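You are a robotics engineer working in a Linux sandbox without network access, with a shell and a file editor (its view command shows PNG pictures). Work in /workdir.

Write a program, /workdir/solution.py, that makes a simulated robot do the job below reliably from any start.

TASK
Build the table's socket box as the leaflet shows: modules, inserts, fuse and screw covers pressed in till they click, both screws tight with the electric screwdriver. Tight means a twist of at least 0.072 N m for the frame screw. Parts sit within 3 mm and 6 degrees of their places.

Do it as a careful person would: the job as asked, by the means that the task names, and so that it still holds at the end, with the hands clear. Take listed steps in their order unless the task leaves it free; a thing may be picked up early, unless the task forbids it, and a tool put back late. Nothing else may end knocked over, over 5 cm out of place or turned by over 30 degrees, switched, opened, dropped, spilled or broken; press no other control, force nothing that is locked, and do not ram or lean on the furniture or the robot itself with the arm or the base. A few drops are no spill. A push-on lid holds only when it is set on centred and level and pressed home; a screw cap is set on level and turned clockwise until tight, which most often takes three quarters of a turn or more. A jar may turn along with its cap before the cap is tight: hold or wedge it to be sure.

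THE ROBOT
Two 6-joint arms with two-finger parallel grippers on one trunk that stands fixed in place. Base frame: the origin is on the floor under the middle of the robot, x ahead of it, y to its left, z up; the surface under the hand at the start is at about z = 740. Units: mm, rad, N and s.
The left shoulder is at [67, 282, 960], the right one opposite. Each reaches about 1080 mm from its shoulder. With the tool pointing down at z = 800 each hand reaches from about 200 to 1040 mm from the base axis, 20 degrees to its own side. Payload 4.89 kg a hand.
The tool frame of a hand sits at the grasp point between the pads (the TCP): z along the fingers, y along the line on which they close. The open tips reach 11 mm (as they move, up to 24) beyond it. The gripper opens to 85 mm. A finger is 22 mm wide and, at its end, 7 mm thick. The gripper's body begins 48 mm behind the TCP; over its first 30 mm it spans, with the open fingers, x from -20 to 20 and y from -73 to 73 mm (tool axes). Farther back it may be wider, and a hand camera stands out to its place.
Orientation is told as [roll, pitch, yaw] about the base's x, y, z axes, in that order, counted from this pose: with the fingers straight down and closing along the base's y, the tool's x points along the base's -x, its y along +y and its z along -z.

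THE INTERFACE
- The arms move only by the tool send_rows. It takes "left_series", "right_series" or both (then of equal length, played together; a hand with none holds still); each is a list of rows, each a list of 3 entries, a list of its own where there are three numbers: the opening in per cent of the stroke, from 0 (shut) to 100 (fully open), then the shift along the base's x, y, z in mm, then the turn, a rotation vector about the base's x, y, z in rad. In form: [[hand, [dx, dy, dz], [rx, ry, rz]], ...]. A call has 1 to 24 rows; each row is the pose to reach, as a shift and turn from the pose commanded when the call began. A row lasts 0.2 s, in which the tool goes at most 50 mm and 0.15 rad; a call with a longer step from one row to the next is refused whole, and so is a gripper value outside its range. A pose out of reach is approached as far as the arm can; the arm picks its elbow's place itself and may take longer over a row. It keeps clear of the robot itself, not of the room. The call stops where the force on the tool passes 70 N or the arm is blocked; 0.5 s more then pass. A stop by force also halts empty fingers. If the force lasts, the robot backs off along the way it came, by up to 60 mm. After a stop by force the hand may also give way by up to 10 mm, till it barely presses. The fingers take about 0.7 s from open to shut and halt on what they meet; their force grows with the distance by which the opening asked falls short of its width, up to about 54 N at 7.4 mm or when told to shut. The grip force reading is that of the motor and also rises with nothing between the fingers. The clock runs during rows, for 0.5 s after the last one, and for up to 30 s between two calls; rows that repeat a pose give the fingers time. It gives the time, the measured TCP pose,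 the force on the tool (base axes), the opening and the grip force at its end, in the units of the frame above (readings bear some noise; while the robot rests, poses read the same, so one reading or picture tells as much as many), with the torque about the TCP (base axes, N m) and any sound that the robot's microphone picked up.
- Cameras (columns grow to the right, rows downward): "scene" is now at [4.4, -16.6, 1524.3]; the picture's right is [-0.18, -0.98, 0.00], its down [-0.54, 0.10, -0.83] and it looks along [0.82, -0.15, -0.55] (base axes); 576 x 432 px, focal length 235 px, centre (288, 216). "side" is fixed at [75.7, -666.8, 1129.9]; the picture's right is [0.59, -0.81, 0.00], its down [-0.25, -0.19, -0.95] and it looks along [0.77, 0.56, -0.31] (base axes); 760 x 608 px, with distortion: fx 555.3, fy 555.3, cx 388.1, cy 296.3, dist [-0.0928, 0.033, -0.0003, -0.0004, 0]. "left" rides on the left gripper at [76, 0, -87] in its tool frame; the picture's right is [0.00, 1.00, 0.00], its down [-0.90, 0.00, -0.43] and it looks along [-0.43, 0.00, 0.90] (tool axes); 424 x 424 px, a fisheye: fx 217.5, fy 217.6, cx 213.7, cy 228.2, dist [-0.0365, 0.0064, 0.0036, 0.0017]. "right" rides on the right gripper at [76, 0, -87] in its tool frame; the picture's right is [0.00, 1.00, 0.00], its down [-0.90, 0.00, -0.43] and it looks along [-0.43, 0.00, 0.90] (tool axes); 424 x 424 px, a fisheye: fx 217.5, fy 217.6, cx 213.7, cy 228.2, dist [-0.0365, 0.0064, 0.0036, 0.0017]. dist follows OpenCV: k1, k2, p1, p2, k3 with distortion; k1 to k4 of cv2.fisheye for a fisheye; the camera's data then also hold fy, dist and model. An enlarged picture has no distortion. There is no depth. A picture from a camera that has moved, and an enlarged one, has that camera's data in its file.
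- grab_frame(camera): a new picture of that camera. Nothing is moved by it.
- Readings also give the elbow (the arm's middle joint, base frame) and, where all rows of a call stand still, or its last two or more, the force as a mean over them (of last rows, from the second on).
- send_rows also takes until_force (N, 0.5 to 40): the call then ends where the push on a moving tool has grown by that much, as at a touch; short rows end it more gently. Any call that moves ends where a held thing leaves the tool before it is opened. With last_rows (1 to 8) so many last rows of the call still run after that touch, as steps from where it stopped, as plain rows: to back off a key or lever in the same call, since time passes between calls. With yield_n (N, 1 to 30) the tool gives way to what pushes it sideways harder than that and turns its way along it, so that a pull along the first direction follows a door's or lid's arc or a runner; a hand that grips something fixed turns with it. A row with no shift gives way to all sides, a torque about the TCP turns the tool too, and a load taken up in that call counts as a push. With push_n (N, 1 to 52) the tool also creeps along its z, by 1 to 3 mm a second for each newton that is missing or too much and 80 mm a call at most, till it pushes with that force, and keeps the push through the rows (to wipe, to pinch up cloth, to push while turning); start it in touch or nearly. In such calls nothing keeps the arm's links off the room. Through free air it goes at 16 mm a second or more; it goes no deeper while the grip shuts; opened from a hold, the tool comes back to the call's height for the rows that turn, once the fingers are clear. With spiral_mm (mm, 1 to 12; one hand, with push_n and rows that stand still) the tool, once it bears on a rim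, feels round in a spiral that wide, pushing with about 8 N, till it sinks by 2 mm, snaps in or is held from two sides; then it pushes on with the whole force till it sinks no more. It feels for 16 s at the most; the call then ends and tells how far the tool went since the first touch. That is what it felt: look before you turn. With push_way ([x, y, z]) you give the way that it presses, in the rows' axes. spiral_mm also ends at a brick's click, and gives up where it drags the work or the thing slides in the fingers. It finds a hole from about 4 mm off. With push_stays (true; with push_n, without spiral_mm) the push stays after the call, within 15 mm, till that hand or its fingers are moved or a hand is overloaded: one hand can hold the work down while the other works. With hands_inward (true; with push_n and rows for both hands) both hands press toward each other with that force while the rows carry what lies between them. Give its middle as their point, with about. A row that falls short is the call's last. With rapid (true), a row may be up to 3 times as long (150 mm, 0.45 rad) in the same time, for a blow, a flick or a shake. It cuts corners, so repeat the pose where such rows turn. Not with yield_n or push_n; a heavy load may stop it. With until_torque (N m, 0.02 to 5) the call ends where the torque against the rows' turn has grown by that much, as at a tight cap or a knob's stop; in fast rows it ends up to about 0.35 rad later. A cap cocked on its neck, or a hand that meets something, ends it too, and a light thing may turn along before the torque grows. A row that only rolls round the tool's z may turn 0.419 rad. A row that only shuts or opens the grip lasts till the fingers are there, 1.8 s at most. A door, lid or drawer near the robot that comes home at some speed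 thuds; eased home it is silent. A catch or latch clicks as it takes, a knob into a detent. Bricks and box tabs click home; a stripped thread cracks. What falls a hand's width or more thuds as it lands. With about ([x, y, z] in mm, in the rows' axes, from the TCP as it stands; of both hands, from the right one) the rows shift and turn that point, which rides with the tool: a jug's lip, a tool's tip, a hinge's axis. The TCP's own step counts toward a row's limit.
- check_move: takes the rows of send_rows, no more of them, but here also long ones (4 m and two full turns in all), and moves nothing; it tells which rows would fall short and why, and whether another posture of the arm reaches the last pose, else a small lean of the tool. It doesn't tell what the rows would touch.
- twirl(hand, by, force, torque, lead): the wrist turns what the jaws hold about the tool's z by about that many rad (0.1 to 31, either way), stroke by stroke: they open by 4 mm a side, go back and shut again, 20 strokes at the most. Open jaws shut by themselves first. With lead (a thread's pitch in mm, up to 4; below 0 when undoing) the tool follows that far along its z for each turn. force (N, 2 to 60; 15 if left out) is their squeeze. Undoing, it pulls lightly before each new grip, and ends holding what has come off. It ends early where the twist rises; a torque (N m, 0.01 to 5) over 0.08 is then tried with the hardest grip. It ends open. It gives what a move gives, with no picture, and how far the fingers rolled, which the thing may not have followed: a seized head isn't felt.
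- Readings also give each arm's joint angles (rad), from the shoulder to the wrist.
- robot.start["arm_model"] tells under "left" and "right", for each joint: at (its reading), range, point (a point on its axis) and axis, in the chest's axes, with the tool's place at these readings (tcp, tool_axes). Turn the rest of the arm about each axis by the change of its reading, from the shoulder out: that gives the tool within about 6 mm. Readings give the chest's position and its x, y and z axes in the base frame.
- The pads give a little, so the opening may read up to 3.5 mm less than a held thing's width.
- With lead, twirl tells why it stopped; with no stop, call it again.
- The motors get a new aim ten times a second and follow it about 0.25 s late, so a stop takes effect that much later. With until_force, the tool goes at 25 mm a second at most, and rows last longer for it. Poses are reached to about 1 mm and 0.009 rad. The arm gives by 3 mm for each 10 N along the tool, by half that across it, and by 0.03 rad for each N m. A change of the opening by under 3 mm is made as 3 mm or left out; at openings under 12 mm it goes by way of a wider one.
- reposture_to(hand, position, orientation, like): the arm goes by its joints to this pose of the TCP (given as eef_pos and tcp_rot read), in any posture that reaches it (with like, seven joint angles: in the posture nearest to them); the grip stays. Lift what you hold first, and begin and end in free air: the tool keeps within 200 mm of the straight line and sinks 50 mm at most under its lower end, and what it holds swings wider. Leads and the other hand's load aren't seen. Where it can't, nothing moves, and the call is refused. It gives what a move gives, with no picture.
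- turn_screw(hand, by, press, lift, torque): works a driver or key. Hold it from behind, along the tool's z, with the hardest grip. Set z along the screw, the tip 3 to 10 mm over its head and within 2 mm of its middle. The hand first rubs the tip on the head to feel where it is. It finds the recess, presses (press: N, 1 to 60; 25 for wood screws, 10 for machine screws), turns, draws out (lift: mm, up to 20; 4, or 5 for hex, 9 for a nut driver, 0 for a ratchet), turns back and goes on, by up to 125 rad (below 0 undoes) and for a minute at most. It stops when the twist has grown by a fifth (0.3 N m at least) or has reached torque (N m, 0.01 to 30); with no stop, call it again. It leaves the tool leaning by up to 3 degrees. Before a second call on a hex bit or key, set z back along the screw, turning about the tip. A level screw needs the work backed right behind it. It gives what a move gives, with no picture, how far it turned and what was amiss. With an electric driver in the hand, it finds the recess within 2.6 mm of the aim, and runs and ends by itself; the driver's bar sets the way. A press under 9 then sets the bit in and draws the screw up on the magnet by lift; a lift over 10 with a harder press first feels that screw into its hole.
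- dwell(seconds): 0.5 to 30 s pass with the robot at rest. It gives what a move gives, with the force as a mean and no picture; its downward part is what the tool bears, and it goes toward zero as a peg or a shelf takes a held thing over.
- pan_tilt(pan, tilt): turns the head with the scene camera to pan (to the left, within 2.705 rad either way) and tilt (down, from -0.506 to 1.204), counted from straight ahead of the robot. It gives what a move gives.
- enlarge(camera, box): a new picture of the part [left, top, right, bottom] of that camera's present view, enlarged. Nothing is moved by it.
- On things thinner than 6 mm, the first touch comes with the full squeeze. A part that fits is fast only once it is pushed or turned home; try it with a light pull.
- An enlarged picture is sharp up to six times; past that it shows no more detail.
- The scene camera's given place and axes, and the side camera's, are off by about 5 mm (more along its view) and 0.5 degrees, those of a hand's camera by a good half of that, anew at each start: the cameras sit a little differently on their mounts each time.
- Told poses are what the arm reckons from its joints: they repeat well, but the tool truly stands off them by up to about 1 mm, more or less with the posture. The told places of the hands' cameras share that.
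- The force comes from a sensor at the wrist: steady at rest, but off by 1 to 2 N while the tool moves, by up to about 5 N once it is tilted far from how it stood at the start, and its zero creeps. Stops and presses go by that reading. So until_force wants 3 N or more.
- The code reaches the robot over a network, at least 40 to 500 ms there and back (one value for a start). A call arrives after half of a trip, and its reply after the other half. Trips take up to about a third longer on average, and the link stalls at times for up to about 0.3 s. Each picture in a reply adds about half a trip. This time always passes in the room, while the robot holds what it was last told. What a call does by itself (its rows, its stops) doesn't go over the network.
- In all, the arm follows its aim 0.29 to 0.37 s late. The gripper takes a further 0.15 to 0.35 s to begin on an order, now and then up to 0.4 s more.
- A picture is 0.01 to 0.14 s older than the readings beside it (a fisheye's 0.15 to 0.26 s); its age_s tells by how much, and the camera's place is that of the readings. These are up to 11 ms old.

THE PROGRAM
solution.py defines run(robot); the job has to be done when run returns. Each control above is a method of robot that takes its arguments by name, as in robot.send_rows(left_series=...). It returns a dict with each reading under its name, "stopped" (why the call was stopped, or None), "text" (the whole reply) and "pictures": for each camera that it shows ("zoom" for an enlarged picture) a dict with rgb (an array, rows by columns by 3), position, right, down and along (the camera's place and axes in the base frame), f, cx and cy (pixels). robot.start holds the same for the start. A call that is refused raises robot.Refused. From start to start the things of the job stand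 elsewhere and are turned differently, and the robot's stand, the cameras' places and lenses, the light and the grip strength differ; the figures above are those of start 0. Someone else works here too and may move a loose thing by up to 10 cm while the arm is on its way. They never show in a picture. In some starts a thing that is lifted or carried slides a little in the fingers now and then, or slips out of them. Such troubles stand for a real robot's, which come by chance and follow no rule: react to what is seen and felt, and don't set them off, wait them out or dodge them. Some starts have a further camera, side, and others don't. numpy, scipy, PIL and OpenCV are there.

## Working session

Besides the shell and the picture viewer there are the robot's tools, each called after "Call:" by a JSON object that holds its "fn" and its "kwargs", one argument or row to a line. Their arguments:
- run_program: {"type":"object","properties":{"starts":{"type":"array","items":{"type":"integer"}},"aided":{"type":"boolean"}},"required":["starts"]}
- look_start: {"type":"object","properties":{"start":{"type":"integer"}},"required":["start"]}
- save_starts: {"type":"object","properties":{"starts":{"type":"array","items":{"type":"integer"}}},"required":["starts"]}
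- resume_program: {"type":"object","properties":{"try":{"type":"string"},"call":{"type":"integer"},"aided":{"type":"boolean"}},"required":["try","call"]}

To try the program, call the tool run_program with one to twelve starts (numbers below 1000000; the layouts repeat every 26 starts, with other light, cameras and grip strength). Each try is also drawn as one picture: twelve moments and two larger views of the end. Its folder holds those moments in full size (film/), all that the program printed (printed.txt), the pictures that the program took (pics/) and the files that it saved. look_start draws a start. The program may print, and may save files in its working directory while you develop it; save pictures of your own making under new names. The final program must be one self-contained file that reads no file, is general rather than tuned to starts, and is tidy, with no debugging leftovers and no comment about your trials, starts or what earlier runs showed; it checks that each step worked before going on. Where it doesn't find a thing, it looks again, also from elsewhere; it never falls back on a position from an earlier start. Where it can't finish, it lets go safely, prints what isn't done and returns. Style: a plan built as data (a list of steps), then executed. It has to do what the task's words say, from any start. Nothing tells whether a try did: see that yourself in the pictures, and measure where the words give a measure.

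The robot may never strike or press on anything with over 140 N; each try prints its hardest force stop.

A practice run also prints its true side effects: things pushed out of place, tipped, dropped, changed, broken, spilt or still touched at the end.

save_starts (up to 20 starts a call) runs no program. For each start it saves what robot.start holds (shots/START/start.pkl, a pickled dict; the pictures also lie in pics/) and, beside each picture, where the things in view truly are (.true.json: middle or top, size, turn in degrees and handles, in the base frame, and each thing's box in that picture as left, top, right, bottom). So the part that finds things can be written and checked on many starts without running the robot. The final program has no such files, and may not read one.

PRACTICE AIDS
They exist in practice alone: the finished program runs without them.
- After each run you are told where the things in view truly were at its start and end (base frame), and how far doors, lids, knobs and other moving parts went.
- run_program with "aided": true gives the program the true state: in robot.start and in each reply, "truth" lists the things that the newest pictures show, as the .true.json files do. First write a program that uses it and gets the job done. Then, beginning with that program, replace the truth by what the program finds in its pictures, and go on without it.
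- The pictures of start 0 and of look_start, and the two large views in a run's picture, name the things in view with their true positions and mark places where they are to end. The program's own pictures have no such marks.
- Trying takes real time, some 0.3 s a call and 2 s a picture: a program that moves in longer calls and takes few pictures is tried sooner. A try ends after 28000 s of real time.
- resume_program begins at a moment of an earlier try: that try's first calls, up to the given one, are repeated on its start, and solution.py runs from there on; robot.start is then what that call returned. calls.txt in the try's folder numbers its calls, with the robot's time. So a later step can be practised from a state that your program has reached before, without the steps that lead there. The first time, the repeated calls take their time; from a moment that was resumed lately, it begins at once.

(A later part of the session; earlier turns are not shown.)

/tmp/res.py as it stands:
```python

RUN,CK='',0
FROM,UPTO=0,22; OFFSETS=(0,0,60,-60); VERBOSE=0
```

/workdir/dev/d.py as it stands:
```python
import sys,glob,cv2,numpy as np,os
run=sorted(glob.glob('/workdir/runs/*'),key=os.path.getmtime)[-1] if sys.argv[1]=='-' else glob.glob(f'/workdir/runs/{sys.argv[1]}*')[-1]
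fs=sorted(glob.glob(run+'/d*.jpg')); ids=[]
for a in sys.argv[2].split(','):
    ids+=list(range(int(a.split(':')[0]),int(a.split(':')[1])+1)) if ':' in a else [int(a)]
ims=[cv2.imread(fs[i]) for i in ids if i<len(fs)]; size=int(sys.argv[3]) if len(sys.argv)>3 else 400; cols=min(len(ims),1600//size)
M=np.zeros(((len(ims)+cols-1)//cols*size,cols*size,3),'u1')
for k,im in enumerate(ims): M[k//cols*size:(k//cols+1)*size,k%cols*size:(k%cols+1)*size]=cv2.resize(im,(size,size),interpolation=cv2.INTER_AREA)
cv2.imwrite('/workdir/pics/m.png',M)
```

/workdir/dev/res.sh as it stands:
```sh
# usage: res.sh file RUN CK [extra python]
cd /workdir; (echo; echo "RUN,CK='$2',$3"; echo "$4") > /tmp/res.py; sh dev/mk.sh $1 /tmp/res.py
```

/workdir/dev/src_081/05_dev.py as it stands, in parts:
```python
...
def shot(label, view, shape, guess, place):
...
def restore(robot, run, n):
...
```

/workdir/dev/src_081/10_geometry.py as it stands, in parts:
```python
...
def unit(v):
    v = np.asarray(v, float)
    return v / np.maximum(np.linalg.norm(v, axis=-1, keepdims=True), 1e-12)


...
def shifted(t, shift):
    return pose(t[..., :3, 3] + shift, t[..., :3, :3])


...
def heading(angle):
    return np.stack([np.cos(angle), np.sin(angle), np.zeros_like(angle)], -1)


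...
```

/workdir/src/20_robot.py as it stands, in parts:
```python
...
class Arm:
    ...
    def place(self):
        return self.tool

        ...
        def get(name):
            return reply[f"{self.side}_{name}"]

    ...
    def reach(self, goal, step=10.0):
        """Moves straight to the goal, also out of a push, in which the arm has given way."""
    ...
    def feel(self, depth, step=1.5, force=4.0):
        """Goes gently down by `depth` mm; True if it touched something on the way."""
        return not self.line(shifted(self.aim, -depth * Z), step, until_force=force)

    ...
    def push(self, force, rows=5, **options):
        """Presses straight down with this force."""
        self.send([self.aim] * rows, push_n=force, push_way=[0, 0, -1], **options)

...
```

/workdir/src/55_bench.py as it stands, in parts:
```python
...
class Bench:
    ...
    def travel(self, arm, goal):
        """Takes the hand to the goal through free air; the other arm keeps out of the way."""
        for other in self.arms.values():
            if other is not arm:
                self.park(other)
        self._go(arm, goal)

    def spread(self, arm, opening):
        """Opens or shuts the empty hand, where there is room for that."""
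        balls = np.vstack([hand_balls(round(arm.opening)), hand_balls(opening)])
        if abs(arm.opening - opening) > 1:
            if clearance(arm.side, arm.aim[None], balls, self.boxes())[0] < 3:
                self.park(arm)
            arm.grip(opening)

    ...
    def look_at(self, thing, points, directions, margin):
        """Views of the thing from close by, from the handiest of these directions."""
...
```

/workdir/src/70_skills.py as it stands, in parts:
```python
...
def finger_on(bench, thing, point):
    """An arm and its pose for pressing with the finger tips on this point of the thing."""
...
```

```bash
cd /workdir && cat dev/mk.sh dev/r3.py | head -80; cat src/60_grasp.py | head -150
```

```text
cd /workdir; cat src/*.py "$@" > solution.py; python3 -c "import solution"
def drop(b, name, spot, yaw, height):
    """dev only: lets a part fall over the housing"""
    t=b[name]; h=b['housing']
    for k in range(3):
        try:
            if k:
                for a in b.arms.values(): empty_hand(b,a)
                b.survey()
            axes=turn(yaw*Z)@(t.kind.rests[0])
            arm,seat=fetch(b,t,pose((*spot,32+t.kind.height(axes)+height),axes),h)
            b.travel(arm,h.place@seat@inverse(t.seat))
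            arm.grip(arm.opening+14); arm.held=None; t.lose(); arm.rise(40)
            note(f'DROP {name} {t.last[:3,3].round()}',0); return
        except Trouble as e: print('drop',e)
def recover(b,name):
    t=b[name]
    for k in range(4):
        try:
            for a in b.arms.values(): empty_hand(b,a)
            b.survey((0,0,60,-60)[k])
            note(f'  state {t.seat is not None and t.place[:3,3].round()} ground {t.ground} lodged {t.lodged}',0)
            if t.lodged or t.ground>TABLE:
                t.upset|=t.lodged
                arm,seat=fetch(b,t,PLAN[STEP].seat@pose((0,0,20)),b[PLAN[STEP].base]); 
                set_down(b,arm,nearest_stop(b,arm))
            b.inspect(t)
            print('recovered',name,t.place[:3,3].round()); return True
        except Trouble as e: print('recover',e)
def run(robot):
    b=restore(robot,RUN,CK)
    for d in DROPS:
        checkpoint(b,f'drop {d}')
        drop(b,*d)
        checkpoint(b,f'dropped {d}')
        if not recover(b,d[0]): break
    for arm in b.arms.values(): withdraw(b, arm)
    checkpoint(b,'end')
def run(robot):
    b=restore(robot,RUN,CK)
    if 'PENDING' in globals() and not recover(b,PENDING): return
    for d in DROPS:
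        checkpoint(b,f'drop {d}')
        drop(b,*d)
        checkpoint(b,f'dropped {d}')
        if not recover(b,d[0]): break
    for arm in b.arms.values(): withdraw(b, arm)
    checkpoint(b,'end')


# ----------------------------------------------------------------------------
# Choosing grasps. A part that can't be taken straight to its place is set down
# on the way, turned over or within the other arm's reach, and is taken anew
# ----------------------------------------------------------------------------

SPARE = 8.0         # how much wider than a part the fingers open to take it or to let it go
FALL = 6.0          # how high over the table a part may be let go, where the fingers can't bring it lower
REGRASP_COST, FITTING_CARE = 1.2, 2.0


@dataclass
class Grasps:
    """Many grasps of one part: the tool's poses in the part's frame, the widths, and how poor each is."""
    tools: np.ndarray
    widths: np.ndarray
    costs: np.ndarray

    def __getitem__(self, which):
        return Grasps(self.tools[which], self.widths[which], self.costs[which])


@lru_cache(None)
def grasp_balls(width):
    return np.vstack([hand_balls(width + SPARE), hand_balls(width)[:28]])


def clear_of(shape, rows):
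    """Those grasps, each a row of tool pose, width and cost, in which the open hand stays clear of the shape."""
    grasps = Grasps(*map(np.array, zip(*rows)))
    room = [(shape.boxes.distance(apply(tool, balls[:, :3])) - balls[:, 3]).min()
            for tool, balls in zip(grasps.tools, (hand_balls(width + SPARE) for width in grasps.widths))]
    return grasps[np.array(room) > 1.5]


@lru_cache(None)
def grasps_of(kind):
    """All grasps of a part. A long one that is held near an end is best held with the camera over that end."""
    rows = []
    for hold in kind.holds:
        face = np.array(list(itertools.product(*(np.arange(a, b + 0.5) for a, b in zip(hold.low, hold.high)))))
        middle, square = face.mean(0), np.cross(hold.closing, X if hold.closing[1] else Y)
        for sign, angle in itertools.product((1, -1), np.radians(np.arange(0, 360, 15))):
            axes = tool_axes(sign * hold.closing, turn(angle * hold.closing) @ square)
            across, _, along = ((face - middle) @ axes).T
            tips = along.min() + np.arange(3, 36, 0.5)
            for aside in (0, -3.5, 3.5, -7, 7):
                beyond = np.hypot(np.maximum(np.abs(across - aside) - 7, 0), np.maximum(along - tips[:, None] + 4, 0))
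                shares = (beyond < 3.6).sum(1) / hold.area
                for share in (share for share in (0.65, 0.82, 1.0) if share <= shares.max()):
                    reach = tips[np.argmax(shares >= share)] - tip_length(hold.width)
                    rows.append((pose(middle + axes @ (aside, 0, reach), axes), hold.width,
                                 hold.cost + 2 * (1 - share) ** 2 + 0.01 * abs(aside) + (axes[0, 0] * middle[0] < -20)))
    return clear_of(kind.shape, rows)


def pinches_of(thing):
    """Rough grasps of a part as it lies: from any side, the fingers shut on whatever sticks out at its middle.

    A long part is pinched anywhere along one of its bars.
    """
    shape, rows = thing.kind.shape, []
    bars = [(point_of(box, x * X), Boxes(box, half)) for box, half in zip(shape.boxes.poses, shape.boxes.halves)
            for x in range(-100, 101, 25) if half[0] > 100]
    ways = thing.place[:3, :3].T @ laid_along(thing, [UPRIGHT], [0])[0] @ leanings()
    for (centre, bulk), axes in itertools.product(bars or [(shape.middle, shape.boxes)], ways):
        across = (bulk.corners() - centre) @ axes[:, 1]
        width, middle = 2 * math.ceil(np.ptp(across) / 2), (across.min() + across.max()) / 2
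        rows += [(pose(centre + axes @ (aside, middle, depth - tip_length(width)), axes), width,
                  0.02 * (width + abs(centre[0])) + 0.05 * abs(aside) + 1.5 / depth)
                 for aside in (0, -4, 4, -8, 8) for depth in (2, 5, 9) if width <= STROKE - SPARE]
    return clear_of(shape, rows)


def pose_costs(side, tools, balls, boxes, care=1.0):
    """How awkward each tool pose is: leaning, far off, near other things; infinite if it won't do."""
    costs, lean = np.full(tools.shape[:-2], np.inf), np.arccos(-tools[..., 2, 2].clip(-1, 1))
    fair = (lean < 1.1) & (np.abs(tools[..., 2, 1]) < 0.2)
    fair[fair] = Posture(side, shifted(tools[fair], 35 * Z)).ok
    room = clearance(side, tools[fair], balls, boxes.grown(1.0))
    posture = Posture(side, shifted(tools[fair], 35 * Z))
    limits = (np.maximum(posture.stretch - MAX_STRETCH + 10, 0) / 5
              + np.maximum(np.abs(posture.roll) - MAX_ROLL + 0.15, 0) * 12)
    glance = np.maximum(0.75 - tools[fair][:, 2, :3] @ (0.6, 0, -0.8), 0)
    costs[fair] = np.where(room > 0.4, care * (0.5 * lean[fair] ** 2 + 2 * glance ** 2) + 0.6 / (room.clip(0, 15) + 1)
                           + 0.3 * (np.maximum(posture.stretch - 770, 0) / 38) ** 2 + limits
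                           + 0.02 * np.abs(posture.roll) + 2 * np.abs(tools[fair][:, 2, 1]), np.inf)
    return costs


def grasp_costs(side, places, grasps, boxes, care=1.0):
    """The cost of each grasp (last index) on a part at each of the places."""
    costs = np.empty(places.shape[:-2] + grasps.widths.shape)
    for width in np.unique(grasps.widths):
        which = grasps.widths == width
        tools = places[..., None, :, :] @ grasps.tools[which]
        costs[..., which] = pose_costs(side, tools, grasp_balls(width), boxes, care)
    return costs


@dataclass
class Move:
    """One arm takes a part from the source to the target, which is its goal or a stop on the way."""
    side: str
    grasp: Grasps
    source: np.ndarray
    target: np.ndarray
    arrives: bool
    cost: float
    rough: bool = False     # whether the part may turn in the fingers as they shut


def laid_along(thing, rests, yaws):
    """The axes of the thing in these ways of lying, turned by these angles from its heading."""
    way = thing.place[:3, int(abs(thing.place[2, 0]) > 0.7)]
    return [turn((math.atan2(way[1], way[0]) + yaw) * Z) @ rest for rest in rests for yaw in yaws]


def free_places(top, kind, ways, boxes):
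    """Where a thing can lie on the table with these axes, and how much room it has there."""
    ground = top.floor_plan()
    room = np.minimum(boxes.distance(ground), top.inland(ground))
    spots = ground[55:240:8, 160:600:8].reshape(-1, 3)
    places = np.array([pose(spots + (kind.height(axes) - 5) * Z, axes) for axes in ways])
    corners = kind.shape.boxes.corners().reshape(-1, 3)
    bulk = Boxes.between(corners.min(0), corners.max(0)).points(24)
    under = (apply(places, bulk)[..., :2] - top.ORIGIN) / top.CELL
    return places, look_up(room[None], 0, under[..., ::-1]).min(-1)


def better_rests(thing):
    """The ways in which the thing may be set down, so that it is no farther from upright than now."""
    rests = thing.kind.rests[:3]
    return [rest for rest in rests if rest is rests[0] or rest[2, 2] > max(thing.place[2, 2] - 0.8, -0.5)]


def stretch_for(thing, places):
    """How far an arm has to stretch for the farthest part of the thing, at each of these places."""
    points = np.abs(apply(places, thing.kind.shape.boxes.points(40))[..., :2])
    return np.linalg.norm(points - np.abs(ARM_BASE[:2]), axis=-1).max(-1, initial=0)


def remoteness(thing, places):
    """The cost of leaving the thing at each of these places: the farther out, the fewer grasps get at it."""
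    return np.maximum(stretch_for(thing, places) - 850, 0) / 60


def exposure(bench, places):
    """The cost of handling a part at each of these places: near the table's edge, it may fall off."""
```

```bash
cd /workdir && cat > dev/r4.py <<'EOF'
def near_truth(arm, p, n=2):
    ts=[t for t in arm.robot.last.get('truth') or [] if 'centre' in t]
    ts.sort(key=lambda t: np.linalg.norm(np.array(t['centre'])-p))
    return ts[:n]
def peek(b, name, sides=(0,)):
    t=b[name]
    for a in sides:
        v=b.look_at(t,[t.place[:3,3]],[unit(2.5*heading(a)+Z)],8)
        shot(f'peek {name}',v[0],t.kind.shape,t.place,t.place)
        print('PEEK',t.place[:3,3].round(1),near_truth(b.looking,t.place[:3,3]))
def poke(b,name,forces,off=(0,0,0),slow=False):
    t=b[name]
    arm,tool=finger_on(b,t,t.kind.tops[0]); tool=shifted(tool,np.array(off,float))
    b.spread(arm,0); b.travel(arm,shifted(tool,10*Z)); arm.heard=''
    arm.feel(16); print('touch',(arm.tool-tool)[:3,3].round(1),arm.force,arm.heard)
    for f in forces:
        arm.heard=''; arm.push(f); print(' push',f,(arm.tool-tool)[:3,3].round(1),arm.force,arm.heard)
    arm.heard=''; arm.reach(shifted(tool,10*Z)); print(' up',arm.heard)
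def run(robot):
    b=restore(robot,RUN,CK)
    exec(FIX)
EOF
sh dev/res.sh dev/r4.py 080_start98 925 "FIX='''
peek(b,'cover 1',(math.pi,math.pi/2,-math.pi/2))
poke(b,'cover 1',(10,20,30,40,52,20,8,3))
peek(b,'cover 1',(math.pi,math.pi/2))
'''"
```

```text
(no output)
```

Call:
{"fn": "resume_program", "kwargs": {
  "try": "runs/080_start98",
  "call": 925,
  "aided": true
}}

```text
start 98: the program ran to its end; ended at 1838 s after 22 calls; force stops 0; side effects: none; picture: runs/082_start98/film.png
truly, at the start (base frame, mm): socket box housing middle [791.0, -4.0, 760.0], turned 91.0 degrees; power inlet middle [888.0, -93.0, 753.0], turned -174.0 degrees; cable grommet middle [624.0, -105.0, 753.0], turned 90.0 degrees; trim frame middle [703.0, -62.0, 745.0], turned -89.0 degrees; switch module middle [797.0, 235.0, 763.0], turned 20.0 degrees; mains module middle [891.0, 35.0, 762.0], turned 124.0 degrees; mains module middle [737.0, 396.0, 762.0], turned -117.0 degrees; charger module middle [710.0, 259.0, 762.0], turned 140.0 degrees; grey jack carrier middle [893.0, 159.0, 762.0], turned -135.0 degrees; beige jack carrier middle [956.0, 365.0, 762.0], turned -161.0 degrees; blue network insert middle [853.0, -528.0, 747.0], turned -45.0 degrees; yellow network insert middle [734.0, -285.0, 747.0], turned -169.0 degrees; purple video insert middle [930.0, -445.0, 747.0], turned 168.0 degrees; green audio insert middle [736.0, -498.0, 747.0], turned -83.0 degrees; fuse carrier middle [860.0, -183.0, 746.0], turned 52.0 degrees; frame screw middle [885.0, -52.0, 744.0], turned -56.0 degrees
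truly, at the end (base frame, mm): socket box housing middle [791.0, -4.0, 760.0], turned 91.0 degrees; power inlet middle [793.0, -177.0, 767.0], turned -89.0 degrees; cable grommet middle [790.0, 170.0, 767.0], turned 91.0 degrees; trim frame middle [792.0, -4.0, 785.0], turned -89.0 degrees; switch module middle [793.0, -127.0, 771.0], turned 91.0 degrees; mains module middle [792.0, -78.0, 770.0], turned 91.0 degrees; mains module middle [792.0, -29.0, 770.0], turned 91.0 degrees; charger module middle [791.0, 20.0, 770.0], turned 91.0 degrees; grey jack carrier middle [791.0, 69.0, 770.0], turned 91.0 degrees; beige jack carrier middle [790.0, 118.0, 770.0], turned 91.0 degrees; blue network insert middle [791.0, 59.0, 782.0], turned -90.0 degrees; yellow network insert middle [790.0, 80.0, 782.0], turned 92.0 degrees; purple video insert middle [790.0, 108.0, 782.0], turned 91.0 degrees; green audio insert middle [790.0, 129.0, 782.0], turned -89.0 degrees; fuse carrier middle [793.0, -116.0, 784.0], turned 148.0 degrees; frame screw middle [790.0, 151.0, 785.0], turned 19.0 degrees
PEEK [ 794.  -159.1  795.7] [{'name': 'power inlet', 'centre': [793.0, -177.0, 767.0], 'size': [17.0, 30.0, 26.0], 'yaw': -89.0, 'tilt': 0, 'foot_top_z': [754.0, 780.0]}, {'name': 'switch module', 'centre': [793.0, -127.0, 771.0], 'size': [45.0, 45.0, 47.0], 'yaw': 91.0, 'tilt': 0, 'foot_top_z': [748.0, 795.0]}]
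PEEK [ 794.  -159.1  795.7] [{'name': 'power inlet', 'centre': [793.0, -177.0, 767.0], 'size': [17.0, 30.0, 26.0], 'yaw': -89.0, 'tilt': 0, 'foot_top_z': [754.0, 780.0]}, {'name': 'switch module', 'centre': [793.0, -127.0, 771.0], 'size': [45.0, 45.0, 47.0], 'yaw': 91.0, 'tilt': 0, 'foot_top_z': [748.0, 795.0]}]
PEEK [ 794.  -159.1  795.7] [{'name': 'power inlet', 'centre': [793.0, -177.0, 767.0], 'size': [17.0, 30.0, 26.0], 'yaw': -89.0, 'tilt': 0, 'foot_top_z': [754.0, 780.0]}, {'name': 'switch module', 'centre': [793.0, -127.0, 771.0], 'size': [45.0, 45.0, 47.0], 'yaw': 91.0, 'tilt': 0, 'foot_top_z': [748.0, 795.0]}]
touch [ 0.1 -0.5  1. ] [-1.2 -0.4  0.9] 
 push 10 [ 0.3 -0.5  0.6] [-3.4 -1.1 10. ] 
 push 20 [ 0.7 -0.2  0. ] [-6.4 -2.  21.4] heard: snap
 push 30 [ 0.6 -0.1 -0.2] [-6.3 -2.1 28.4] 
 push 40 [ 0.3 -0.3 -0.8] [-12.9  -3.4  41.2] 
 push 52 [ 0.3 -0.3 -0.8] [-15.9  -4.5  52.8] 
 push 20 [ 0.3 -0.3 -0.5] [-6.8 -1.6 20.1] 
 push 8 [ 0.2 -0.3 -0.3] [-3.4 -0.7  8.5] 
 push 3 [ 0.1 -0.2 -0.3] [-1.7 -0.2  2.8] 
 up 
PEEK [ 794.  -159.1  795.7] [{'name': 'power inlet', 'centre': [793.0, -177.0, 767.0], 'size': [17.0, 30.0, 26.0], 'yaw': -89.0, 'tilt': 0, 'foot_top_z': [754.0, 780.0]}, {'name': 'switch module', 'centre': [793.0, -127.0, 771.0], 'size': [45.0, 45.0, 47.0], 'yaw': 91.0, 'tilt': 0, 'foot_top_z': [748.0, 795.0]}]
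PEEK [ 794.  -159.1  795.7] [{'name': 'power inlet', 'centre': [793.0, -177.0, 767.0], 'size': [17.0, 30.0, 26.0], 'yaw': -89.0, 'tilt': 0, 'foot_top_z': [754.0, 780.0]}, {'name': 'switch module', 'centre': [793.0, -127.0, 771.0], 'size': [45.0, 45.0, 47.0], 'yaw': 91.0, 'tilt': 0, 'foot_top_z': [748.0, 795.0]}]
```

```bash
cd /workdir && ls runs | tail -3 && ls runs/082_start98 && python3 dev/d.py 082_start98 0:5 400 && head -c 600 solution.py
```

```text
081_start120
081_start121
082_start98
calls.txt
d000.jpg
d000.pkl
d001.jpg
d001.pkl
d002.jpg
d002.pkl
d003.jpg
d003.pkl
d004.jpg
d004.pkl
film
film.png
pics
printed.txt
solution.py
trace.txt
VERBOSE = 1
DEBUG = []
def note(text, level=1):
    if level <= VERBOSE: print(text)
def describe(m):
    def lean(t): return round(math.degrees(math.acos(min(1,-t[2,2])))*(1 if t[2,0]>=0 else -1))
    return f"{m.side[0]} w{m.grasp.widths:.0f} {lean(m.source@m.grasp.tools)}>{lean(m.target@m.grasp.tools)} c{m.cost:.1f}"+("" if m.arrives else f" via {m.target[:2,3].round(0)} z{m.target[2,2]:.0f}")
SHOTS = []
def shot(label, view, shape, guess, place):
    import pickle
    p = view.picture
    im = cv2.resize((255 * (p.rgb / 255.) ** 0.75).astype('u1'), None, fx=1.5, fy=1.5, interpolation=cv2.I
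```

View /workdir/pics/m.png

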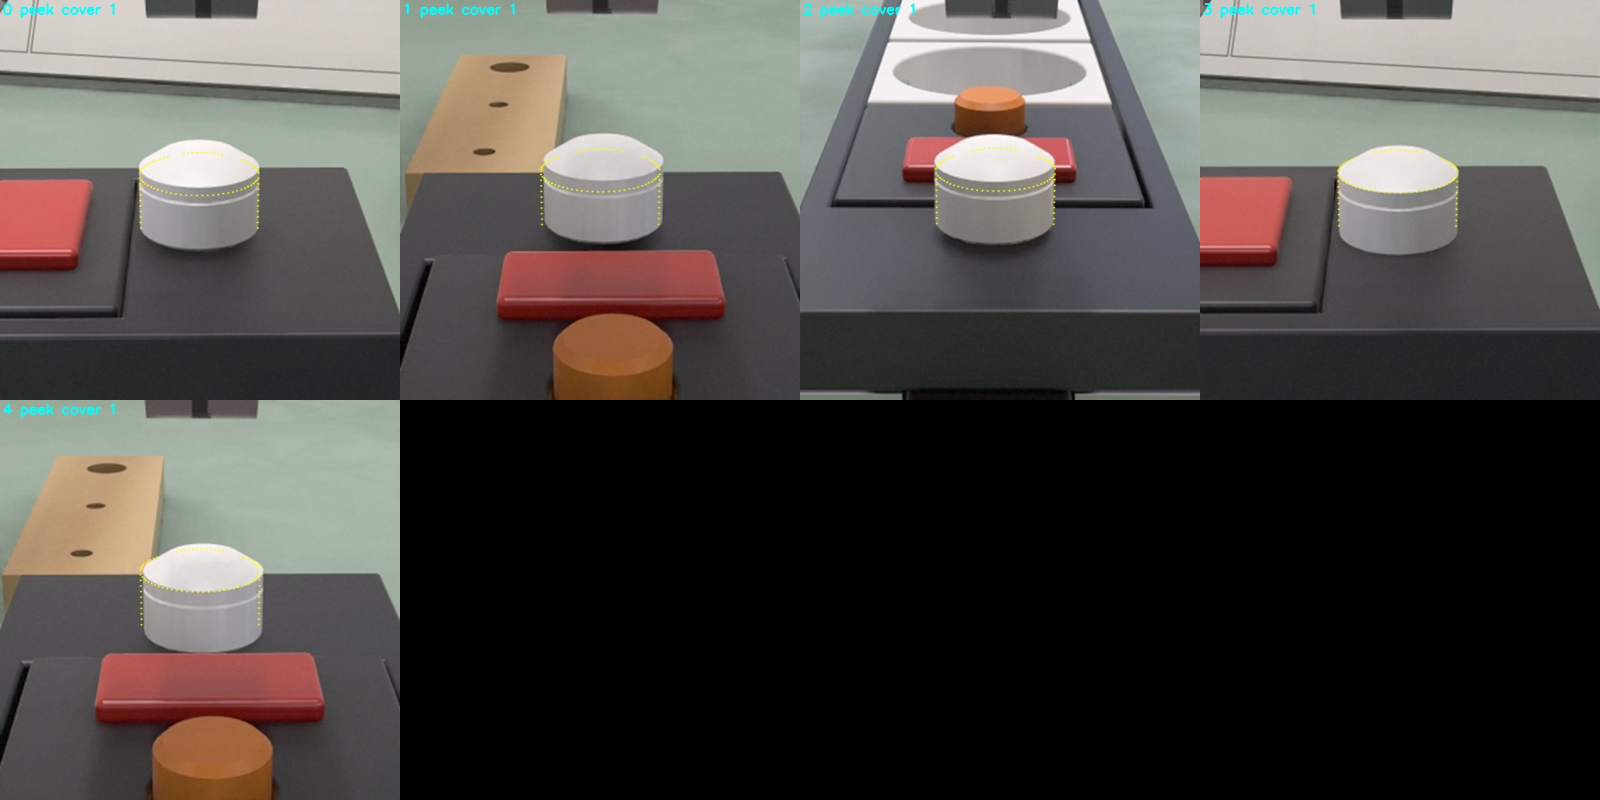

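```bash
cd /workdir && sed -n 1,330p src/40_vision.py
```

```text
# ----------------------------------------------------------------------------
# Vision: laying shapes over pictures
# ----------------------------------------------------------------------------

def sample(image, pixels):
    """The image's values at these pixels, which have the form (rows, columns, 2)."""
    return cv2.remap(image, np.float32(pixels), None, cv2.INTER_LINEAR, borderMode=cv2.BORDER_REPLICATE)


# Each colour's range of log brightness, and how far its tint (the logs of red and of blue over green)
# may lie from its track, which leads from glare to deep shade. All in a light that gives the table
# its usual green and the brightness 1.
TABLE_GREEN = np.array([0.86, 1.0, 0.87])
COLOURS = {
    "table": (-0.9, 0.4, 0.07, [(-0.15, -0.14)]),
    "aluminium": (-0.8, 2.0, 0.08, [(-0.03, 0.0)]),
    "white": (-0.15, 2.0, 0.08, [(-0.01, -0.03)]),
    "grey": (-0.9, 0.15, 0.08, [(-0.03, 0.01)]),
    "black": (-4.0, 0.0, 0.13, [(0.0, 0.01)]),
    "hole": (-5.0, -0.45, 0.5, [(0.0, -0.1)]),
    "steel": (-3.0, 2.0, 0.14, [(-0.08, -0.07)]),
    "beige": (-0.6, 0.7, 0.1, [(0.08, -0.22)]),
    "wood": (-1.1, 0.5, 0.14, [(0.2, -0.42)]),
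    "teal": (-1.5, 0.5, 0.15, [(-0.47, 0.0), (-1.7, 0.0)]),
    "green": (-1.9, 0.4, 0.15, [(-0.38, -0.3), (-0.9, -0.66), (-1.6, -1.0)]),
    "blue": (-1.8, 0.5, 0.17, [(-0.2, 0.33), (-0.5, 0.58), (-1.4, 0.85)]),
    "purple": (-1.9, 0.4, 0.17, [(0.11, 0.25), (0.35, 0.68), (0.8, 1.28)]),
    "yellow": (-1.4, 0.6, 0.17, [(0.07, -0.58), (0.17, -2.0)]),
    "orange": (-1.6, 0.6, 0.2, [(0.35, -0.42), (0.57, -0.6), (0.72, -1.5)]),
    "red": (-1.7, 0.6, 0.2, [(0.55, -0.04), (1.8, -0.18)]),
    "label": (-2.0, 1.0, 0.4, [(0.07, -0.77), (0.26, -2.8)]),
}


def off_track(tints, track):
    """How far each tint lies from the line through the track's points."""
    track = np.float32(track)
    least = np.linalg.norm(tints - track[0], axis=-1)
    for start, way in zip(track, np.diff(track, axis=0)):
        share = np.clip((tints - start) @ way / (way @ way), 0, 1)
        least = np.minimum(least, np.linalg.norm(tints - start - share[..., None] * way, axis=-1))
    return least


def table_colour(rgb, expected):
    """The colour of the table in this picture: that of the pixels with about the expected tint."""
    pixels = cv2.blur(rgb, (3, 3))[::4, ::4].reshape(-1, 3) + 3.0
    tint = np.log(pixels / expected)
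    alike = np.linalg.norm(tint - tint.mean(1, keepdims=True), axis=1) < 0.06
    return np.median(pixels[alike], 0) if alike.mean() > 0.1 else expected


def colour_map(picture, name):
    """How well each pixel has this colour, from 0 to 1."""
    if name.startswith("not "):
        return 1 - colour_map(picture, name[4:])
    cache = picture.cache
    if name == "edge" and name not in cache:
        smooth = cv2.GaussianBlur(np.float32(picture.rgb), (0, 0), 1.8)
        span = np.linalg.norm(cv2.morphologyEx(smooth, cv2.MORPH_GRADIENT, np.ones((9, 9))), axis=2)
        cache[name] = np.clip(span / (smooth.mean(2) + 40) / 0.15 - 0.45, 0, 1)
    if "tint" not in cache:
        even = (cv2.GaussianBlur(np.float32(picture.rgb), (0, 0), 0.8) + 3) * np.float32(
            TABLE_GREEN / table_colour(picture.rgb, picture.table))
        cache["tint"], cache["light"] = np.log(even[..., ::2] / even[..., 1:2]), np.log(even.mean(2))
    if name not in cache:
        (darkest, lightest, tolerance, track), light = COLOURS[name], cache["light"]
        match = np.clip(2 - 1.5 * off_track(cache["tint"], track) / tolerance, 0, 1)
        match *= np.clip(0.5 + 5 * np.minimum(light - darkest, lightest - light), 0, 1)
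        if name == "steel":             # it mirrors the table, and shows by its glints and shades
            patchy = np.abs(light - cv2.medianBlur(light, 5)) + np.abs(light - cv2.blur(light, (11, 11)))
            match *= np.clip(cv2.blur(patchy, (3, 3)) / 0.06 - 0.5, 0, 1)
        cache[name] = np.float16(match)
    return cache[name]


def hand_boxes(opening):
    """The gripper as boxes in the tool frame, for what it hides."""
    half, tip, boxes = opening / 2, tip_length(opening), Boxes.between((-38, -42, -130), (32, 42, -62))
    boxes += Boxes.between((-20, -30, -70), (20, 30, -48))
    for sign in (-1, 1):
        boxes += Boxes.between((-11, sign * (half + 0.3), tip - 38), (11, sign * (half + 7.5), tip - 1))
        boxes += Boxes.between((-8, sign * (half + 7), tip - 38), (8, sign * (half + 13.5), tip - 4))
        boxes += Boxes.between((-19, sign * (half - 1), tip - 56), (19, sign * (half + 30), tip - 38))
        boxes += Boxes.between((-19, sign * (half * 0.4 + 2), -70), (19, sign * (half + 40), tip - 56))
    return boxes


class View:
    """A picture together with what stands in the way in it."""

    def __init__(self, picture, others=Boxes()):
        self.picture = picture
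        self.blockers = (others + hand_boxes(picture.opening).moved(picture.tool)).grown(0.5)

    def _shown(self, shape, place, local, normals):
        """Which of these surface points of the placed shape are in sight."""
        points, eye = apply(place, local), self.picture.eye
        shown = self.picture.inside(self.picture.project(points))
        blockers = self.blockers.near(np.vstack([points[shown], eye]), 0)
        shown[shown] = ~(shape.boxes.grown(-0.2).hide((local + 0.4 * normals)[shown], point_of(inverse(place), eye))
                         | blockers.hide(points[shown], eye))
        return shown

    def outline(self, shape, place):
        """The shape's visible edges: their points, their normals in the picture, their weights."""
        centres, ways, first, second, radius, clear = np.split(shape.edges, (3, 6, 9, 12, 13), 1)
        sight = unit(point_of(inverse(place), self.picture.eye) - centres)
        a, b = (first * sight).sum(1, keepdims=True), (second * sight).sum(1, keepdims=True)
        crease = (a > 0) & (b > 0)
        normals = unit(np.where(crease, first + second, first * abs(b) + second * abs(a)))
        weights = np.where(crease, clear * (np.minimum(a, b) > 0.12), 1.0 * ((a > 0) | (b > 0)))[:, 0]
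        keep = (weights > 0.05) & (np.abs((ways * sight).sum(1)) < 0.95)
        local = centres + radius * normals
        keep[keep] = self._shown(shape, place, local[keep], (normals * (1 + radius))[keep])
        points = apply(place, local[keep])
        along = unit(self.picture.project(points + ways[keep] @ place[:3, :3].T) - self.picture.project(points))
        return points, along[:, ::-1] * (1, -1), weights[keep]

    def spots(self, shape, place):
        """The shape's visible spots of colour."""
        local, normals = shape.spots[:, :3], shape.spots[:, 3:]
        keep = (unit(point_of(inverse(place), self.picture.eye) - local) * normals).sum(1) > 0.3
        keep[keep] = self._shown(shape, place, local[keep], normals[keep])
        return apply(place, local[keep]), shape.colours[keep]

    def tells(self, shape, place):
        """For each of the shape's visible tells, how well it has its colour."""
        eye = point_of(inverse(place), self.picture.eye)
        return [look_up(colour_map(self.picture, colour)[None], 0, self.picture.project(point_of(place, point)))
                for point, normal, colour in shape.tells
                if unit(eye - point) @ normal > 0.25 and self._shown(shape, place, point[None], normal[None])[0]]

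    def edge_offsets(self, pixels, across, reach):
        """How far along `across` the nearest good edge lies from each pixel, and how clear it is."""
        if "smooth" not in self.picture.cache:
            self.picture.cache["smooth"] = cv2.GaussianBlur(np.float32(self.picture.rgb), (0, 0), 0.7)
        offsets = np.arange(-math.ceil(reach) - 2, math.ceil(reach) + 2.1, 0.5)
        lines = pixels[:, None] + offsets[:, None] * across[:, None]
        along = (across[:, ::-1] * (1, -1))[:, None]
        profile = sum(sample(self.picture.cache["smooth"], lines + k * along) for k in (-2, 0, 2)) / 3
        slope = np.linalg.norm(profile[:, 4:] - profile[:, :-4], axis=2)
        contrast = slope / (profile[:, 2:-2].mean(2) + 40)
        offsets = offsets[2:-2]
        peak = np.zeros(slope.shape, bool)
        peak[:, 1:-1] = (slope[:, 1:-1] >= slope[:, :-2]) & (slope[:, 1:-1] > slope[:, 2:])
        clarity = peak * contrast ** 2 / (contrast ** 2 + 0.09 ** 2)
        best = (clarity * contrast ** 0.3 * np.exp(-(offsets / reach) ** 2))[:, 1:-1].argmax(1) + 1
        rows = np.arange(len(pixels))
        before, top, after = (slope[rows, best + k] for k in (-1, 0, 1))
        fraction = np.clip(0.5 * (after - before) / np.maximum(2 * top - before - after, 1e-6), -1, 1)
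        return offsets[best] + 0.5 * fraction, clarity[rows, best]


def firmness(axis, slide, spin, lift, lean):
    """Weights for a thing that lies against a plane: it may slide and spin in it, but hardly leave it."""
    normal = np.outer(axis, axis)
    weights = np.zeros((6, 6))
    weights[:3, :3] = normal / lift ** 2 + (np.eye(3) - normal) / slide ** 2
    weights[3:, 3:] = normal / spin ** 2 + (np.eye(3) - normal) / lean ** 2
    return weights


def fit(sights, guess, prior, reaches=(6, 4, 3, 2, 2), expected=None):
    """Moves a shape from the guess till its edges lie on those of the pictures.

    sights: pairs of a view and the shape that it shows. Gives the pose and the share of the
    edges that were found.
    """
    place, support, pivot = guess, 0.0, None
    expected = guess if expected is None else expected
    for reach in reaches:
        outlines = [(view, *view.outline(shape, place)) for view, shape in sights]
        outlines = [outline for outline in outlines if len(outline[1]) > 5]
        if not outlines:
            return guess, 0.0
        if pivot is None:
            pivot = point_of(inverse(place), np.vstack([outline[1] for outline in outlines]).mean(0))
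        middle, rows = point_of(place, pivot), []
        for view, points, across, weights in outlines:
            picture = view.picture
            pixels = picture.project(points)
            offsets, clarity = view.edge_offsets(pixels, across, reach)
            slopes = np.stack([((picture.project(points + 0.01 * e) - pixels) * across).sum(1) / 0.01
                               for e in (X, Y, Z)], 1)
            noise = math.hypot(0.4, 0.05 * picture.scale(middle))
            rows.append(np.column_stack([slopes, np.cross(points - middle, slopes), offsets]) / noise)
            rows[-1] = np.column_stack([rows[-1], weights, clarity])
        rows = np.vstack(rows)
        jacobian, offsets, weights, clarity = rows[:, :6], rows[:, 6], rows[:, 7], rows[:, 8]
        astray = np.concatenate([point_of(expected, pivot) - middle,
                                 turn_vector(expected[:3, :3] @ place[:3, :3].T)])
        twist = np.zeros(6)
        for width in (2.0 * reach, 1.2 * reach, 0.7 * reach, 0.7 * reach):
            trust = weights * clarity / (1 + ((offsets - jacobian @ twist) / width) ** 2) ** 2
            weighted = jacobian.T * trust * min(1, 60 / weights.sum())
            twist = np.linalg.solve(weighted @ jacobian + prior, weighted @ offsets + prior @ astray)
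        place = twisted(place, twist, middle)
        support = np.average(clarity / (1 + ((offsets - jacobian @ twist) / 3) ** 4), weights=weights)
    return place, support


def edge_maps(picture, spread):
    """For eight directions, how clear an edge runs within `spread` pixels of each pixel, from 0 to 255."""
    if ("edges", spread) not in picture.cache:
        smooth = cv2.GaussianBlur(np.float32(picture.rgb), (0, 0), 0.8)
        slopes = np.stack([cv2.Sobel(smooth, -1, *order) / 4 for order in ((1, 0), (0, 1))], -1)
        energy = (slopes ** 2).sum(-1)
        main = np.take_along_axis(slopes, energy.argmax(2)[..., None, None], 2)[:, :, 0]
        contrast = energy.sum(2) / (smooth.mean(2) + 40) ** 2
        angle, maps = np.arctan2(main[..., 1], main[..., 0]), []
        for k in range(8):
            clarity = contrast / (contrast + 0.14 ** 2) * np.cos(angle - np.float32(k * math.pi / 8)) ** 6
            clarity = cv2.dilate(clarity, np.ones((spread // 2 * 2 + 1,) * 2))
            maps.append(cv2.GaussianBlur(clarity, (0, 0), 0.3 + 0.35 * spread))
        picture.cache["edges", spread] = np.uint8(255 * np.array(maps))
    return picture.cache["edges", spread]


def look_up(maps, layers, pixels):
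    columns, rows = np.moveaxis(np.rint(pixels).astype(int), -1, 0)
    return maps[layers, rows.clip(0, maps.shape[1] - 1), columns.clip(0, maps.shape[2] - 1)].astype(np.float32)


def search(sights, places, shifts, step):
    """Tries every one of the places with every shift, and gives the pose that matches best."""
    best, most = places[0], -1.0
    for place in places:
        edges, colours = [np.zeros((len(shifts), 0))], [np.zeros((len(shifts), 0))]
        for view, shape in sights:
            picture = view.picture
            points, across, weights = view.outline(shape, place)
            if len(points) > 5:
                few = np.flatnonzero(weights > 0.5)[::len(points) // 150 + 1]
                layers = np.rint(np.arctan2(across[few, 1], across[few, 0]) * 8 / math.pi).astype(int) % 8
                spread = min((1, 2, 4, 8), key=lambda n: abs(n - step * picture.scale(points.mean(0))))
                pixels = picture.project(points[few] + shifts[:, None])
                edges.append(look_up(edge_maps(picture, spread), layers, pixels) / 255)
            points, names = view.spots(shape, place)
            for name in set(names):
                pixels = picture.project(points[names == name][::len(points) // 80 + 1] + shifts[:, None])
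                colours.append(look_up(colour_map(picture, name)[None], 0, pixels))
        scores = sum(found.sum(1) / (found.shape[1] + 2) for found in map(np.hstack, (edges, colours)))
        if scores.max() > most:
            best, most = shifted(place, shifts[scores.argmax()]), scores.max()
    return best


def grid(axes, reach, step):
    """Shifts along these axes, up to `reach` either way."""
    steps = np.linspace(-reach, reach, 2 * math.ceil(reach / step) + 1)
    return np.array(list(itertools.product(steps, repeat=len(axes)))) @ np.array(axes)


def colour_share(sights, place, only=None):
    """The share of the shape's visible spots (or of those of one colour) that look as they should."""
    found = [np.zeros(0)]
    for view, shape in sights:
        points, names = view.spots(shape, place)
        for name in set(names) & {only} if only else set(names):
            pixels = view.picture.project(points[names == name])
            found.append(look_up(colour_map(view.picture, name)[None], 0, pixels))
    found = np.concatenate(found)
    return found.sum() / (len(found) + 0.5)


def locate(shape, guess, views, reach, swing, axis=Z, lift=1.0, lean=0.005):
    """Finds a shape that may be `reach` mm and `swing` rad from the guess, square to the axis.

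    Gives its pose, and a score from 0 to 1 for how well the pictures bear it out.
    """
    sights = [(view, shape) for view in views]
    points = np.vstack([view.outline(shape, guess)[0] for view in views] + [np.zeros((0, 3))])
    if len(points) < 10:
        return guess, 0.0
    middle = points.mean(0)
    size = np.linalg.norm(np.cross(points - middle, axis), axis=1).mean() * 1.3
    finest = 1.5 / max(view.picture.scale(middle) for view in views)
    first = unit(np.cross(axis, guess[:3, np.abs(axis @ guess[:3, :3]).argmin()]))
    place, step = guess, max(reach / 8, finest, size * swing / 40)
    while True:
        angles = grid([[1]], min(swing, math.pi), 1.5 * step / size)
        places = [twisted(place, np.concatenate([np.zeros(3), angle * axis]), middle) for angle in angles]
        place = search(sights, places, grid([first, np.cross(axis, first)], reach, step), step)
        if step < 2.5 * finest:
            break
        reach, swing, step = 1.5 * step, min(swing, 2 * step / size), max(step / 3, finest)
    prior = firmness(axis, 3.0, 3.0 / size, min(lift, shape.size / 80), min(lean, 0.6 / shape.size))
    place, support = fit(sights, place, prior)
    glare = 0.4 if finest < 0.5 else 0.0        # from close by, glare may wash out a thing's colour
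    return place, math.sqrt(support * max(colour_share(sights, place), glare))


def settle(shape, place, level, views):
    """The best pose of a long shape near this height; its edges fit nearly as well a little nearer or farther off."""
    sights, prior = [(view, shape) for view in views], firmness(Z, 3, 0.05, 0.3, 0.6 / shape.size)
    sight = unit(sum((view.outline(shape, place)[0] - view.picture.eye).sum(0) for view in views))
    fits = [fit(sights, shifted(place, step * sight), prior, expected=pose([*place[:2, 3], level], place[:3, :3]))
            for step in (0, -2.5, 2.5)]
    best, support = max(fits[1:], key=lambda found: found[1])
    return best if support > fits[0][1] + 0.02 else fits[0][0]


def recognise(kind, shape, guesses, views, reach, before, trust=0.0):
    """Tells which way round a thing lies, near one of the guesses; the first counts `trust` more.

    Gives its pose, its score, and how sure that way is: by its lead over the next best, and by its tells.
    Of ways that look the same, the one that is nearest to its pose `before` is taken.
    """
    def apart(a, b):
        return min(gap(twin, b)[1] for twin in a @ alike)

    laden = len(shape.edges) > len(kind.shape.edges)
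    ways, alike = [], kind.alike()[:1 if laden else None]
    for guess in guesses:
        found, _ = locate(shape, guess, views, reach, kind.swing(guess))
        for quarter in range(4):
            place = twisted(found, quarter * math.pi / 2 * np.eye(6)[5], point_of(found, shape.middle))
            if all(apart(place, other) > 0.3 for *_, other in ways):
                place, _ = locate(shape, place, views, 2, 0.02)
                fits = [(view, *locate(shape, place, [view], 1.5, 0.01)) for view in views]
                score = np.mean([score for _, _, score in fits if score] or 0)
                tells = [match - 0.5 for view, seen, _ in fits for match in view.tells(kind.shape, seen)]
                weight = 20 * score + 7 * sum(tells) / (len(tells) + 2) - 0.2 * apart(place, before)
                ways.append((weight + trust * (guess is guesses[0]), score, 10 * np.mean(tells or 1), place))
    ways.sort(key=lambda way: -way[0])
    if DEBUG: print([(round(w, 1), round(s, 2), round(math.degrees(apart(p, DEBUG[0])))) for w, s, _, p in ways[:4]])  # dev
    weight, score, telling, place = ways[0]
```

```bash
cd /workdir && sed -n 150,250p src/60_grasp.py; grep -l "heard: pop" runs/*/trace.txt | wc -l; grep -h "heard: pop'" runs/*/trace.txt | sed -E 's/.* at \[ ?([^]]*)\].* (w[0-9.]+).*/\1 \2/' | awk '{print $3,$4}' | sort -n | tr '\n' ';'; grep -ho "heard: [a-z ,]*" runs/0[78]*/trace.txt | sort | uniq -c
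```

```text
    """The cost of handling a part at each of these places: near the table's edge, it may fall off."""
    return 0.5 * (1 - bench.top.inland(places[..., :3, 3]) / BOUNCE).clip(0, 1)


def stops_on_the_way(bench, thing, *other_rests):
    """Poses in which the part may be set down: the roomiest in each square of the table."""
    ways = laid_along(thing, [*better_rests(thing), *other_rests], np.arange(12) * math.tau / 12)
    places, room = free_places(bench.top, thing.kind, ways, bench.boxes(thing))
    squares = (places[0, :, :2, 3] // (90, 110)) @ (100, 1)
    stops = []
    for square, (turned, free) in itertools.product(set(squares), zip(places, room)):
        free = np.where(squares == square, free, 0)
        stops += [turned[free.argmax()]] if free.max() > 12 else []
    return np.reshape(stops, (-1, 4, 4))


def nearest_stop(bench, arm, rank=0):
    """Where the arm can set down what it holds with the least effort; with a rank, the next best places."""
    thing = arm.held
    stops = (stops_on_the_way(bench, thing)[:, None] @ thing.kind.alike()).reshape(-1, 4, 4)
    tools = stops @ inverse(thing.seat)
    costs = (pose_costs(arm.side, shifted(tools, 3 * Z), grasp_balls(round(arm.opening)), bench.boxes(thing))
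             + np.linalg.norm(tools[:, :3, 3] - arm.tool[:3, 3], axis=1) / 1000 + remoteness(thing, stops)
             + exposure(bench, stops))
    for _ in range(rank if costs.size else 0):
        costs += 2 * (np.linalg.norm((stops - stops[costs.argmin()])[:, :2, 3], axis=1) < 90)
    if not np.isfinite(costs.min(initial=np.inf)):
        raise Trouble(f"there is no place to set the {thing.name} down")
    return stops[costs.argmin()]


def best_of_each(costs, grasps):
    """The best grasp from each of the best directions."""
    order = [k for k in np.argsort(costs) if np.isfinite(costs[k])]
    _, first = np.unique(grasps.tools[order, :3, :3].round(2).reshape(-1, 9) + 0.0, axis=0, return_index=True)
    return np.array(order, int)[np.sort(first)[:14]]


def repeats(thing, tools):
    """The cost of going for the thing once more in a way that has been tried."""
    return sum(0.6 * (np.abs(tools - tool)[..., :3, :].max(-2) < (0.2, 0.2, 0.2, 40)).all(-1) for tool in thing.tried)


def plan_move(bench, thing, goal, fall=0.0, halt=False):
    """The first of the moves that bring the thing to its goal, or None.

    At a stop on the way, the thing may be let go `fall` mm over the table. With `halt`, it must make a stop.
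    """
    kind, boxes, grasps = thing.kind, bench.boxes(thing), grasps_of(thing.kind)
    sources, goals = thing.place @ thing.alike(), goal @ thing.alike()
    taking = np.array([grasp_costs(side, sources, grasps, boxes) + grasps.costs for side in SIDES])
    taking += repeats(thing, sources[:, None] @ grasps.tools)
    giving = np.array([grasp_costs(side, goals, grasps, boxes, FITTING_CARE) + grasps.costs for side in SIDES])
    direct = giving.min(1)
    onward = direct.copy()      # for each arm and grasp, the cost from having the part in hand to the end
    if halt or (taking.min(1) + direct).min() > REGRASP_COST + 0.5:
        stops, lifts = stops_on_the_way(bench, thing), sorted({0, fall})
        bare = np.array([[pose([700, -400, TABLE + kind.height(rest) + lift], turn(yaw * Z) @ rest)
                          for yaw in (0, 1.6, 3.1, 4.7)] for rest in better_rests(thing) for lift in lifts])
        lying = grasp_costs("right", bare, grasps, Boxes()).min(1) + grasps.costs
        stages = [taking.min((0, 1)), *lying, direct.min(0)]
        few = np.unique(np.concatenate([best_of_each(a + b, grasps) for a, b in itertools.combinations(stages, 2)]))
        costs = np.array([[grasp_costs(side, shifted(stops, lift * Z), grasps[few], boxes.grown(2)) + grasps.costs[few]
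                           for side in SIDES] for lift in lifts])
        stops, resuming, halting = shifted(stops, fall * Z), costs[0], costs[-1]
        detour = sum(np.linalg.norm(stops[:, :3, 3] - end[:3, 3], axis=1) for end in (thing.place, goal)) / 3000
        detour += exposure(bench, stops)
        for _ in range(3 if halting.size else 0):
            from_stop = (resuming + onward[:, None, few]).min((0, 2)) + detour + REGRASP_COST
            by_stop = halting + from_stop[:, None]
            onward[:, few] = np.minimum(direct[:, few], by_stop.min(1))
        if halt and halting.size:
            onward[:], onward[:, few] = np.inf, by_stop.min(1)
    total = taking.min(1) + onward
    if not np.isfinite(total.min()):
        return None
    arm, k = np.unravel_index(total.argmin(), total.shape)
    arrives = onward[arm, k] == direct[arm, k]
    target = goals[giving[arm, :, k].argmin()] if arrives else stops[by_stop[arm, :, few.searchsorted(k)].argmin()]
    return Move(list(SIDES)[arm], grasps[k], sources[taking[arm, :, k].argmin()], target, arrives, total.min())


def plan_tow(bench, thing):
    """A move that takes a small or a lodged thing out into the open in a rough pinch, or None."""
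    if not thing.lodged and (thing.kind.shape.size > 100 or thing.base):
        return None
    pinches, boxes, moves = pinches_of(thing), bench.boxes(thing), []
    stops = shifted(stops_on_the_way(bench, thing, thing.place[:3, :3]), FALL * Z)
    leaving = (remoteness(thing, stops) + 2 - boxes.distance(stops[:, :3, 3]) / 35
               - 0.4 * stops[:, 2, :3] @ thing.kind.rests[0][2]
               + np.linalg.norm(stops[:, :3, 3] - thing.place[:3, 3], axis=1) / 1000)
    for side in SIDES:
        taking = grasp_costs(side, thing.place, pinches, boxes) + pinches.costs
        taking += repeats(thing, thing.place @ pinches.tools)
        few = best_of_each(taking, pinches)
        costs = taking[few] + grasp_costs(side, stops, pinches[few], boxes.grown(5)) + leaving[:, None]
        if np.isfinite(costs.min(initial=np.inf)):
            stop, k = np.unravel_index(costs.argmin(), costs.shape)
            moves.append(Move(side, pinches[few[k]], thing.place, stops[stop], False, costs.min(), rough=True))
    return min(moves, key=lambda move: move.cost, default=None)
20
815.2 w24.8;816.7 w23.7;816.9 w24.8;817.1 w24.8;817.3 w23.9;817.3 w24.9;818.7 w23.7;819.3 w23.5;819.7 w23.6;819.9 w23.7;826.2 w0.0;827. w0.0;827.2 w0.0;827.3 w0.0;827.4 w0.0;827.6 w0.0;827.8 w0.0;827.8 w0.0;827.9 w0.0;828.8 w0.0;829.2 w0.0;829.6 w0.0;830. w0.0;830.7 w0.0;     68 heard: click
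     68 heard: click 
     13 heard: pop
      1 heard: popheard
    915 heard: snap
      2 heard: thud
```

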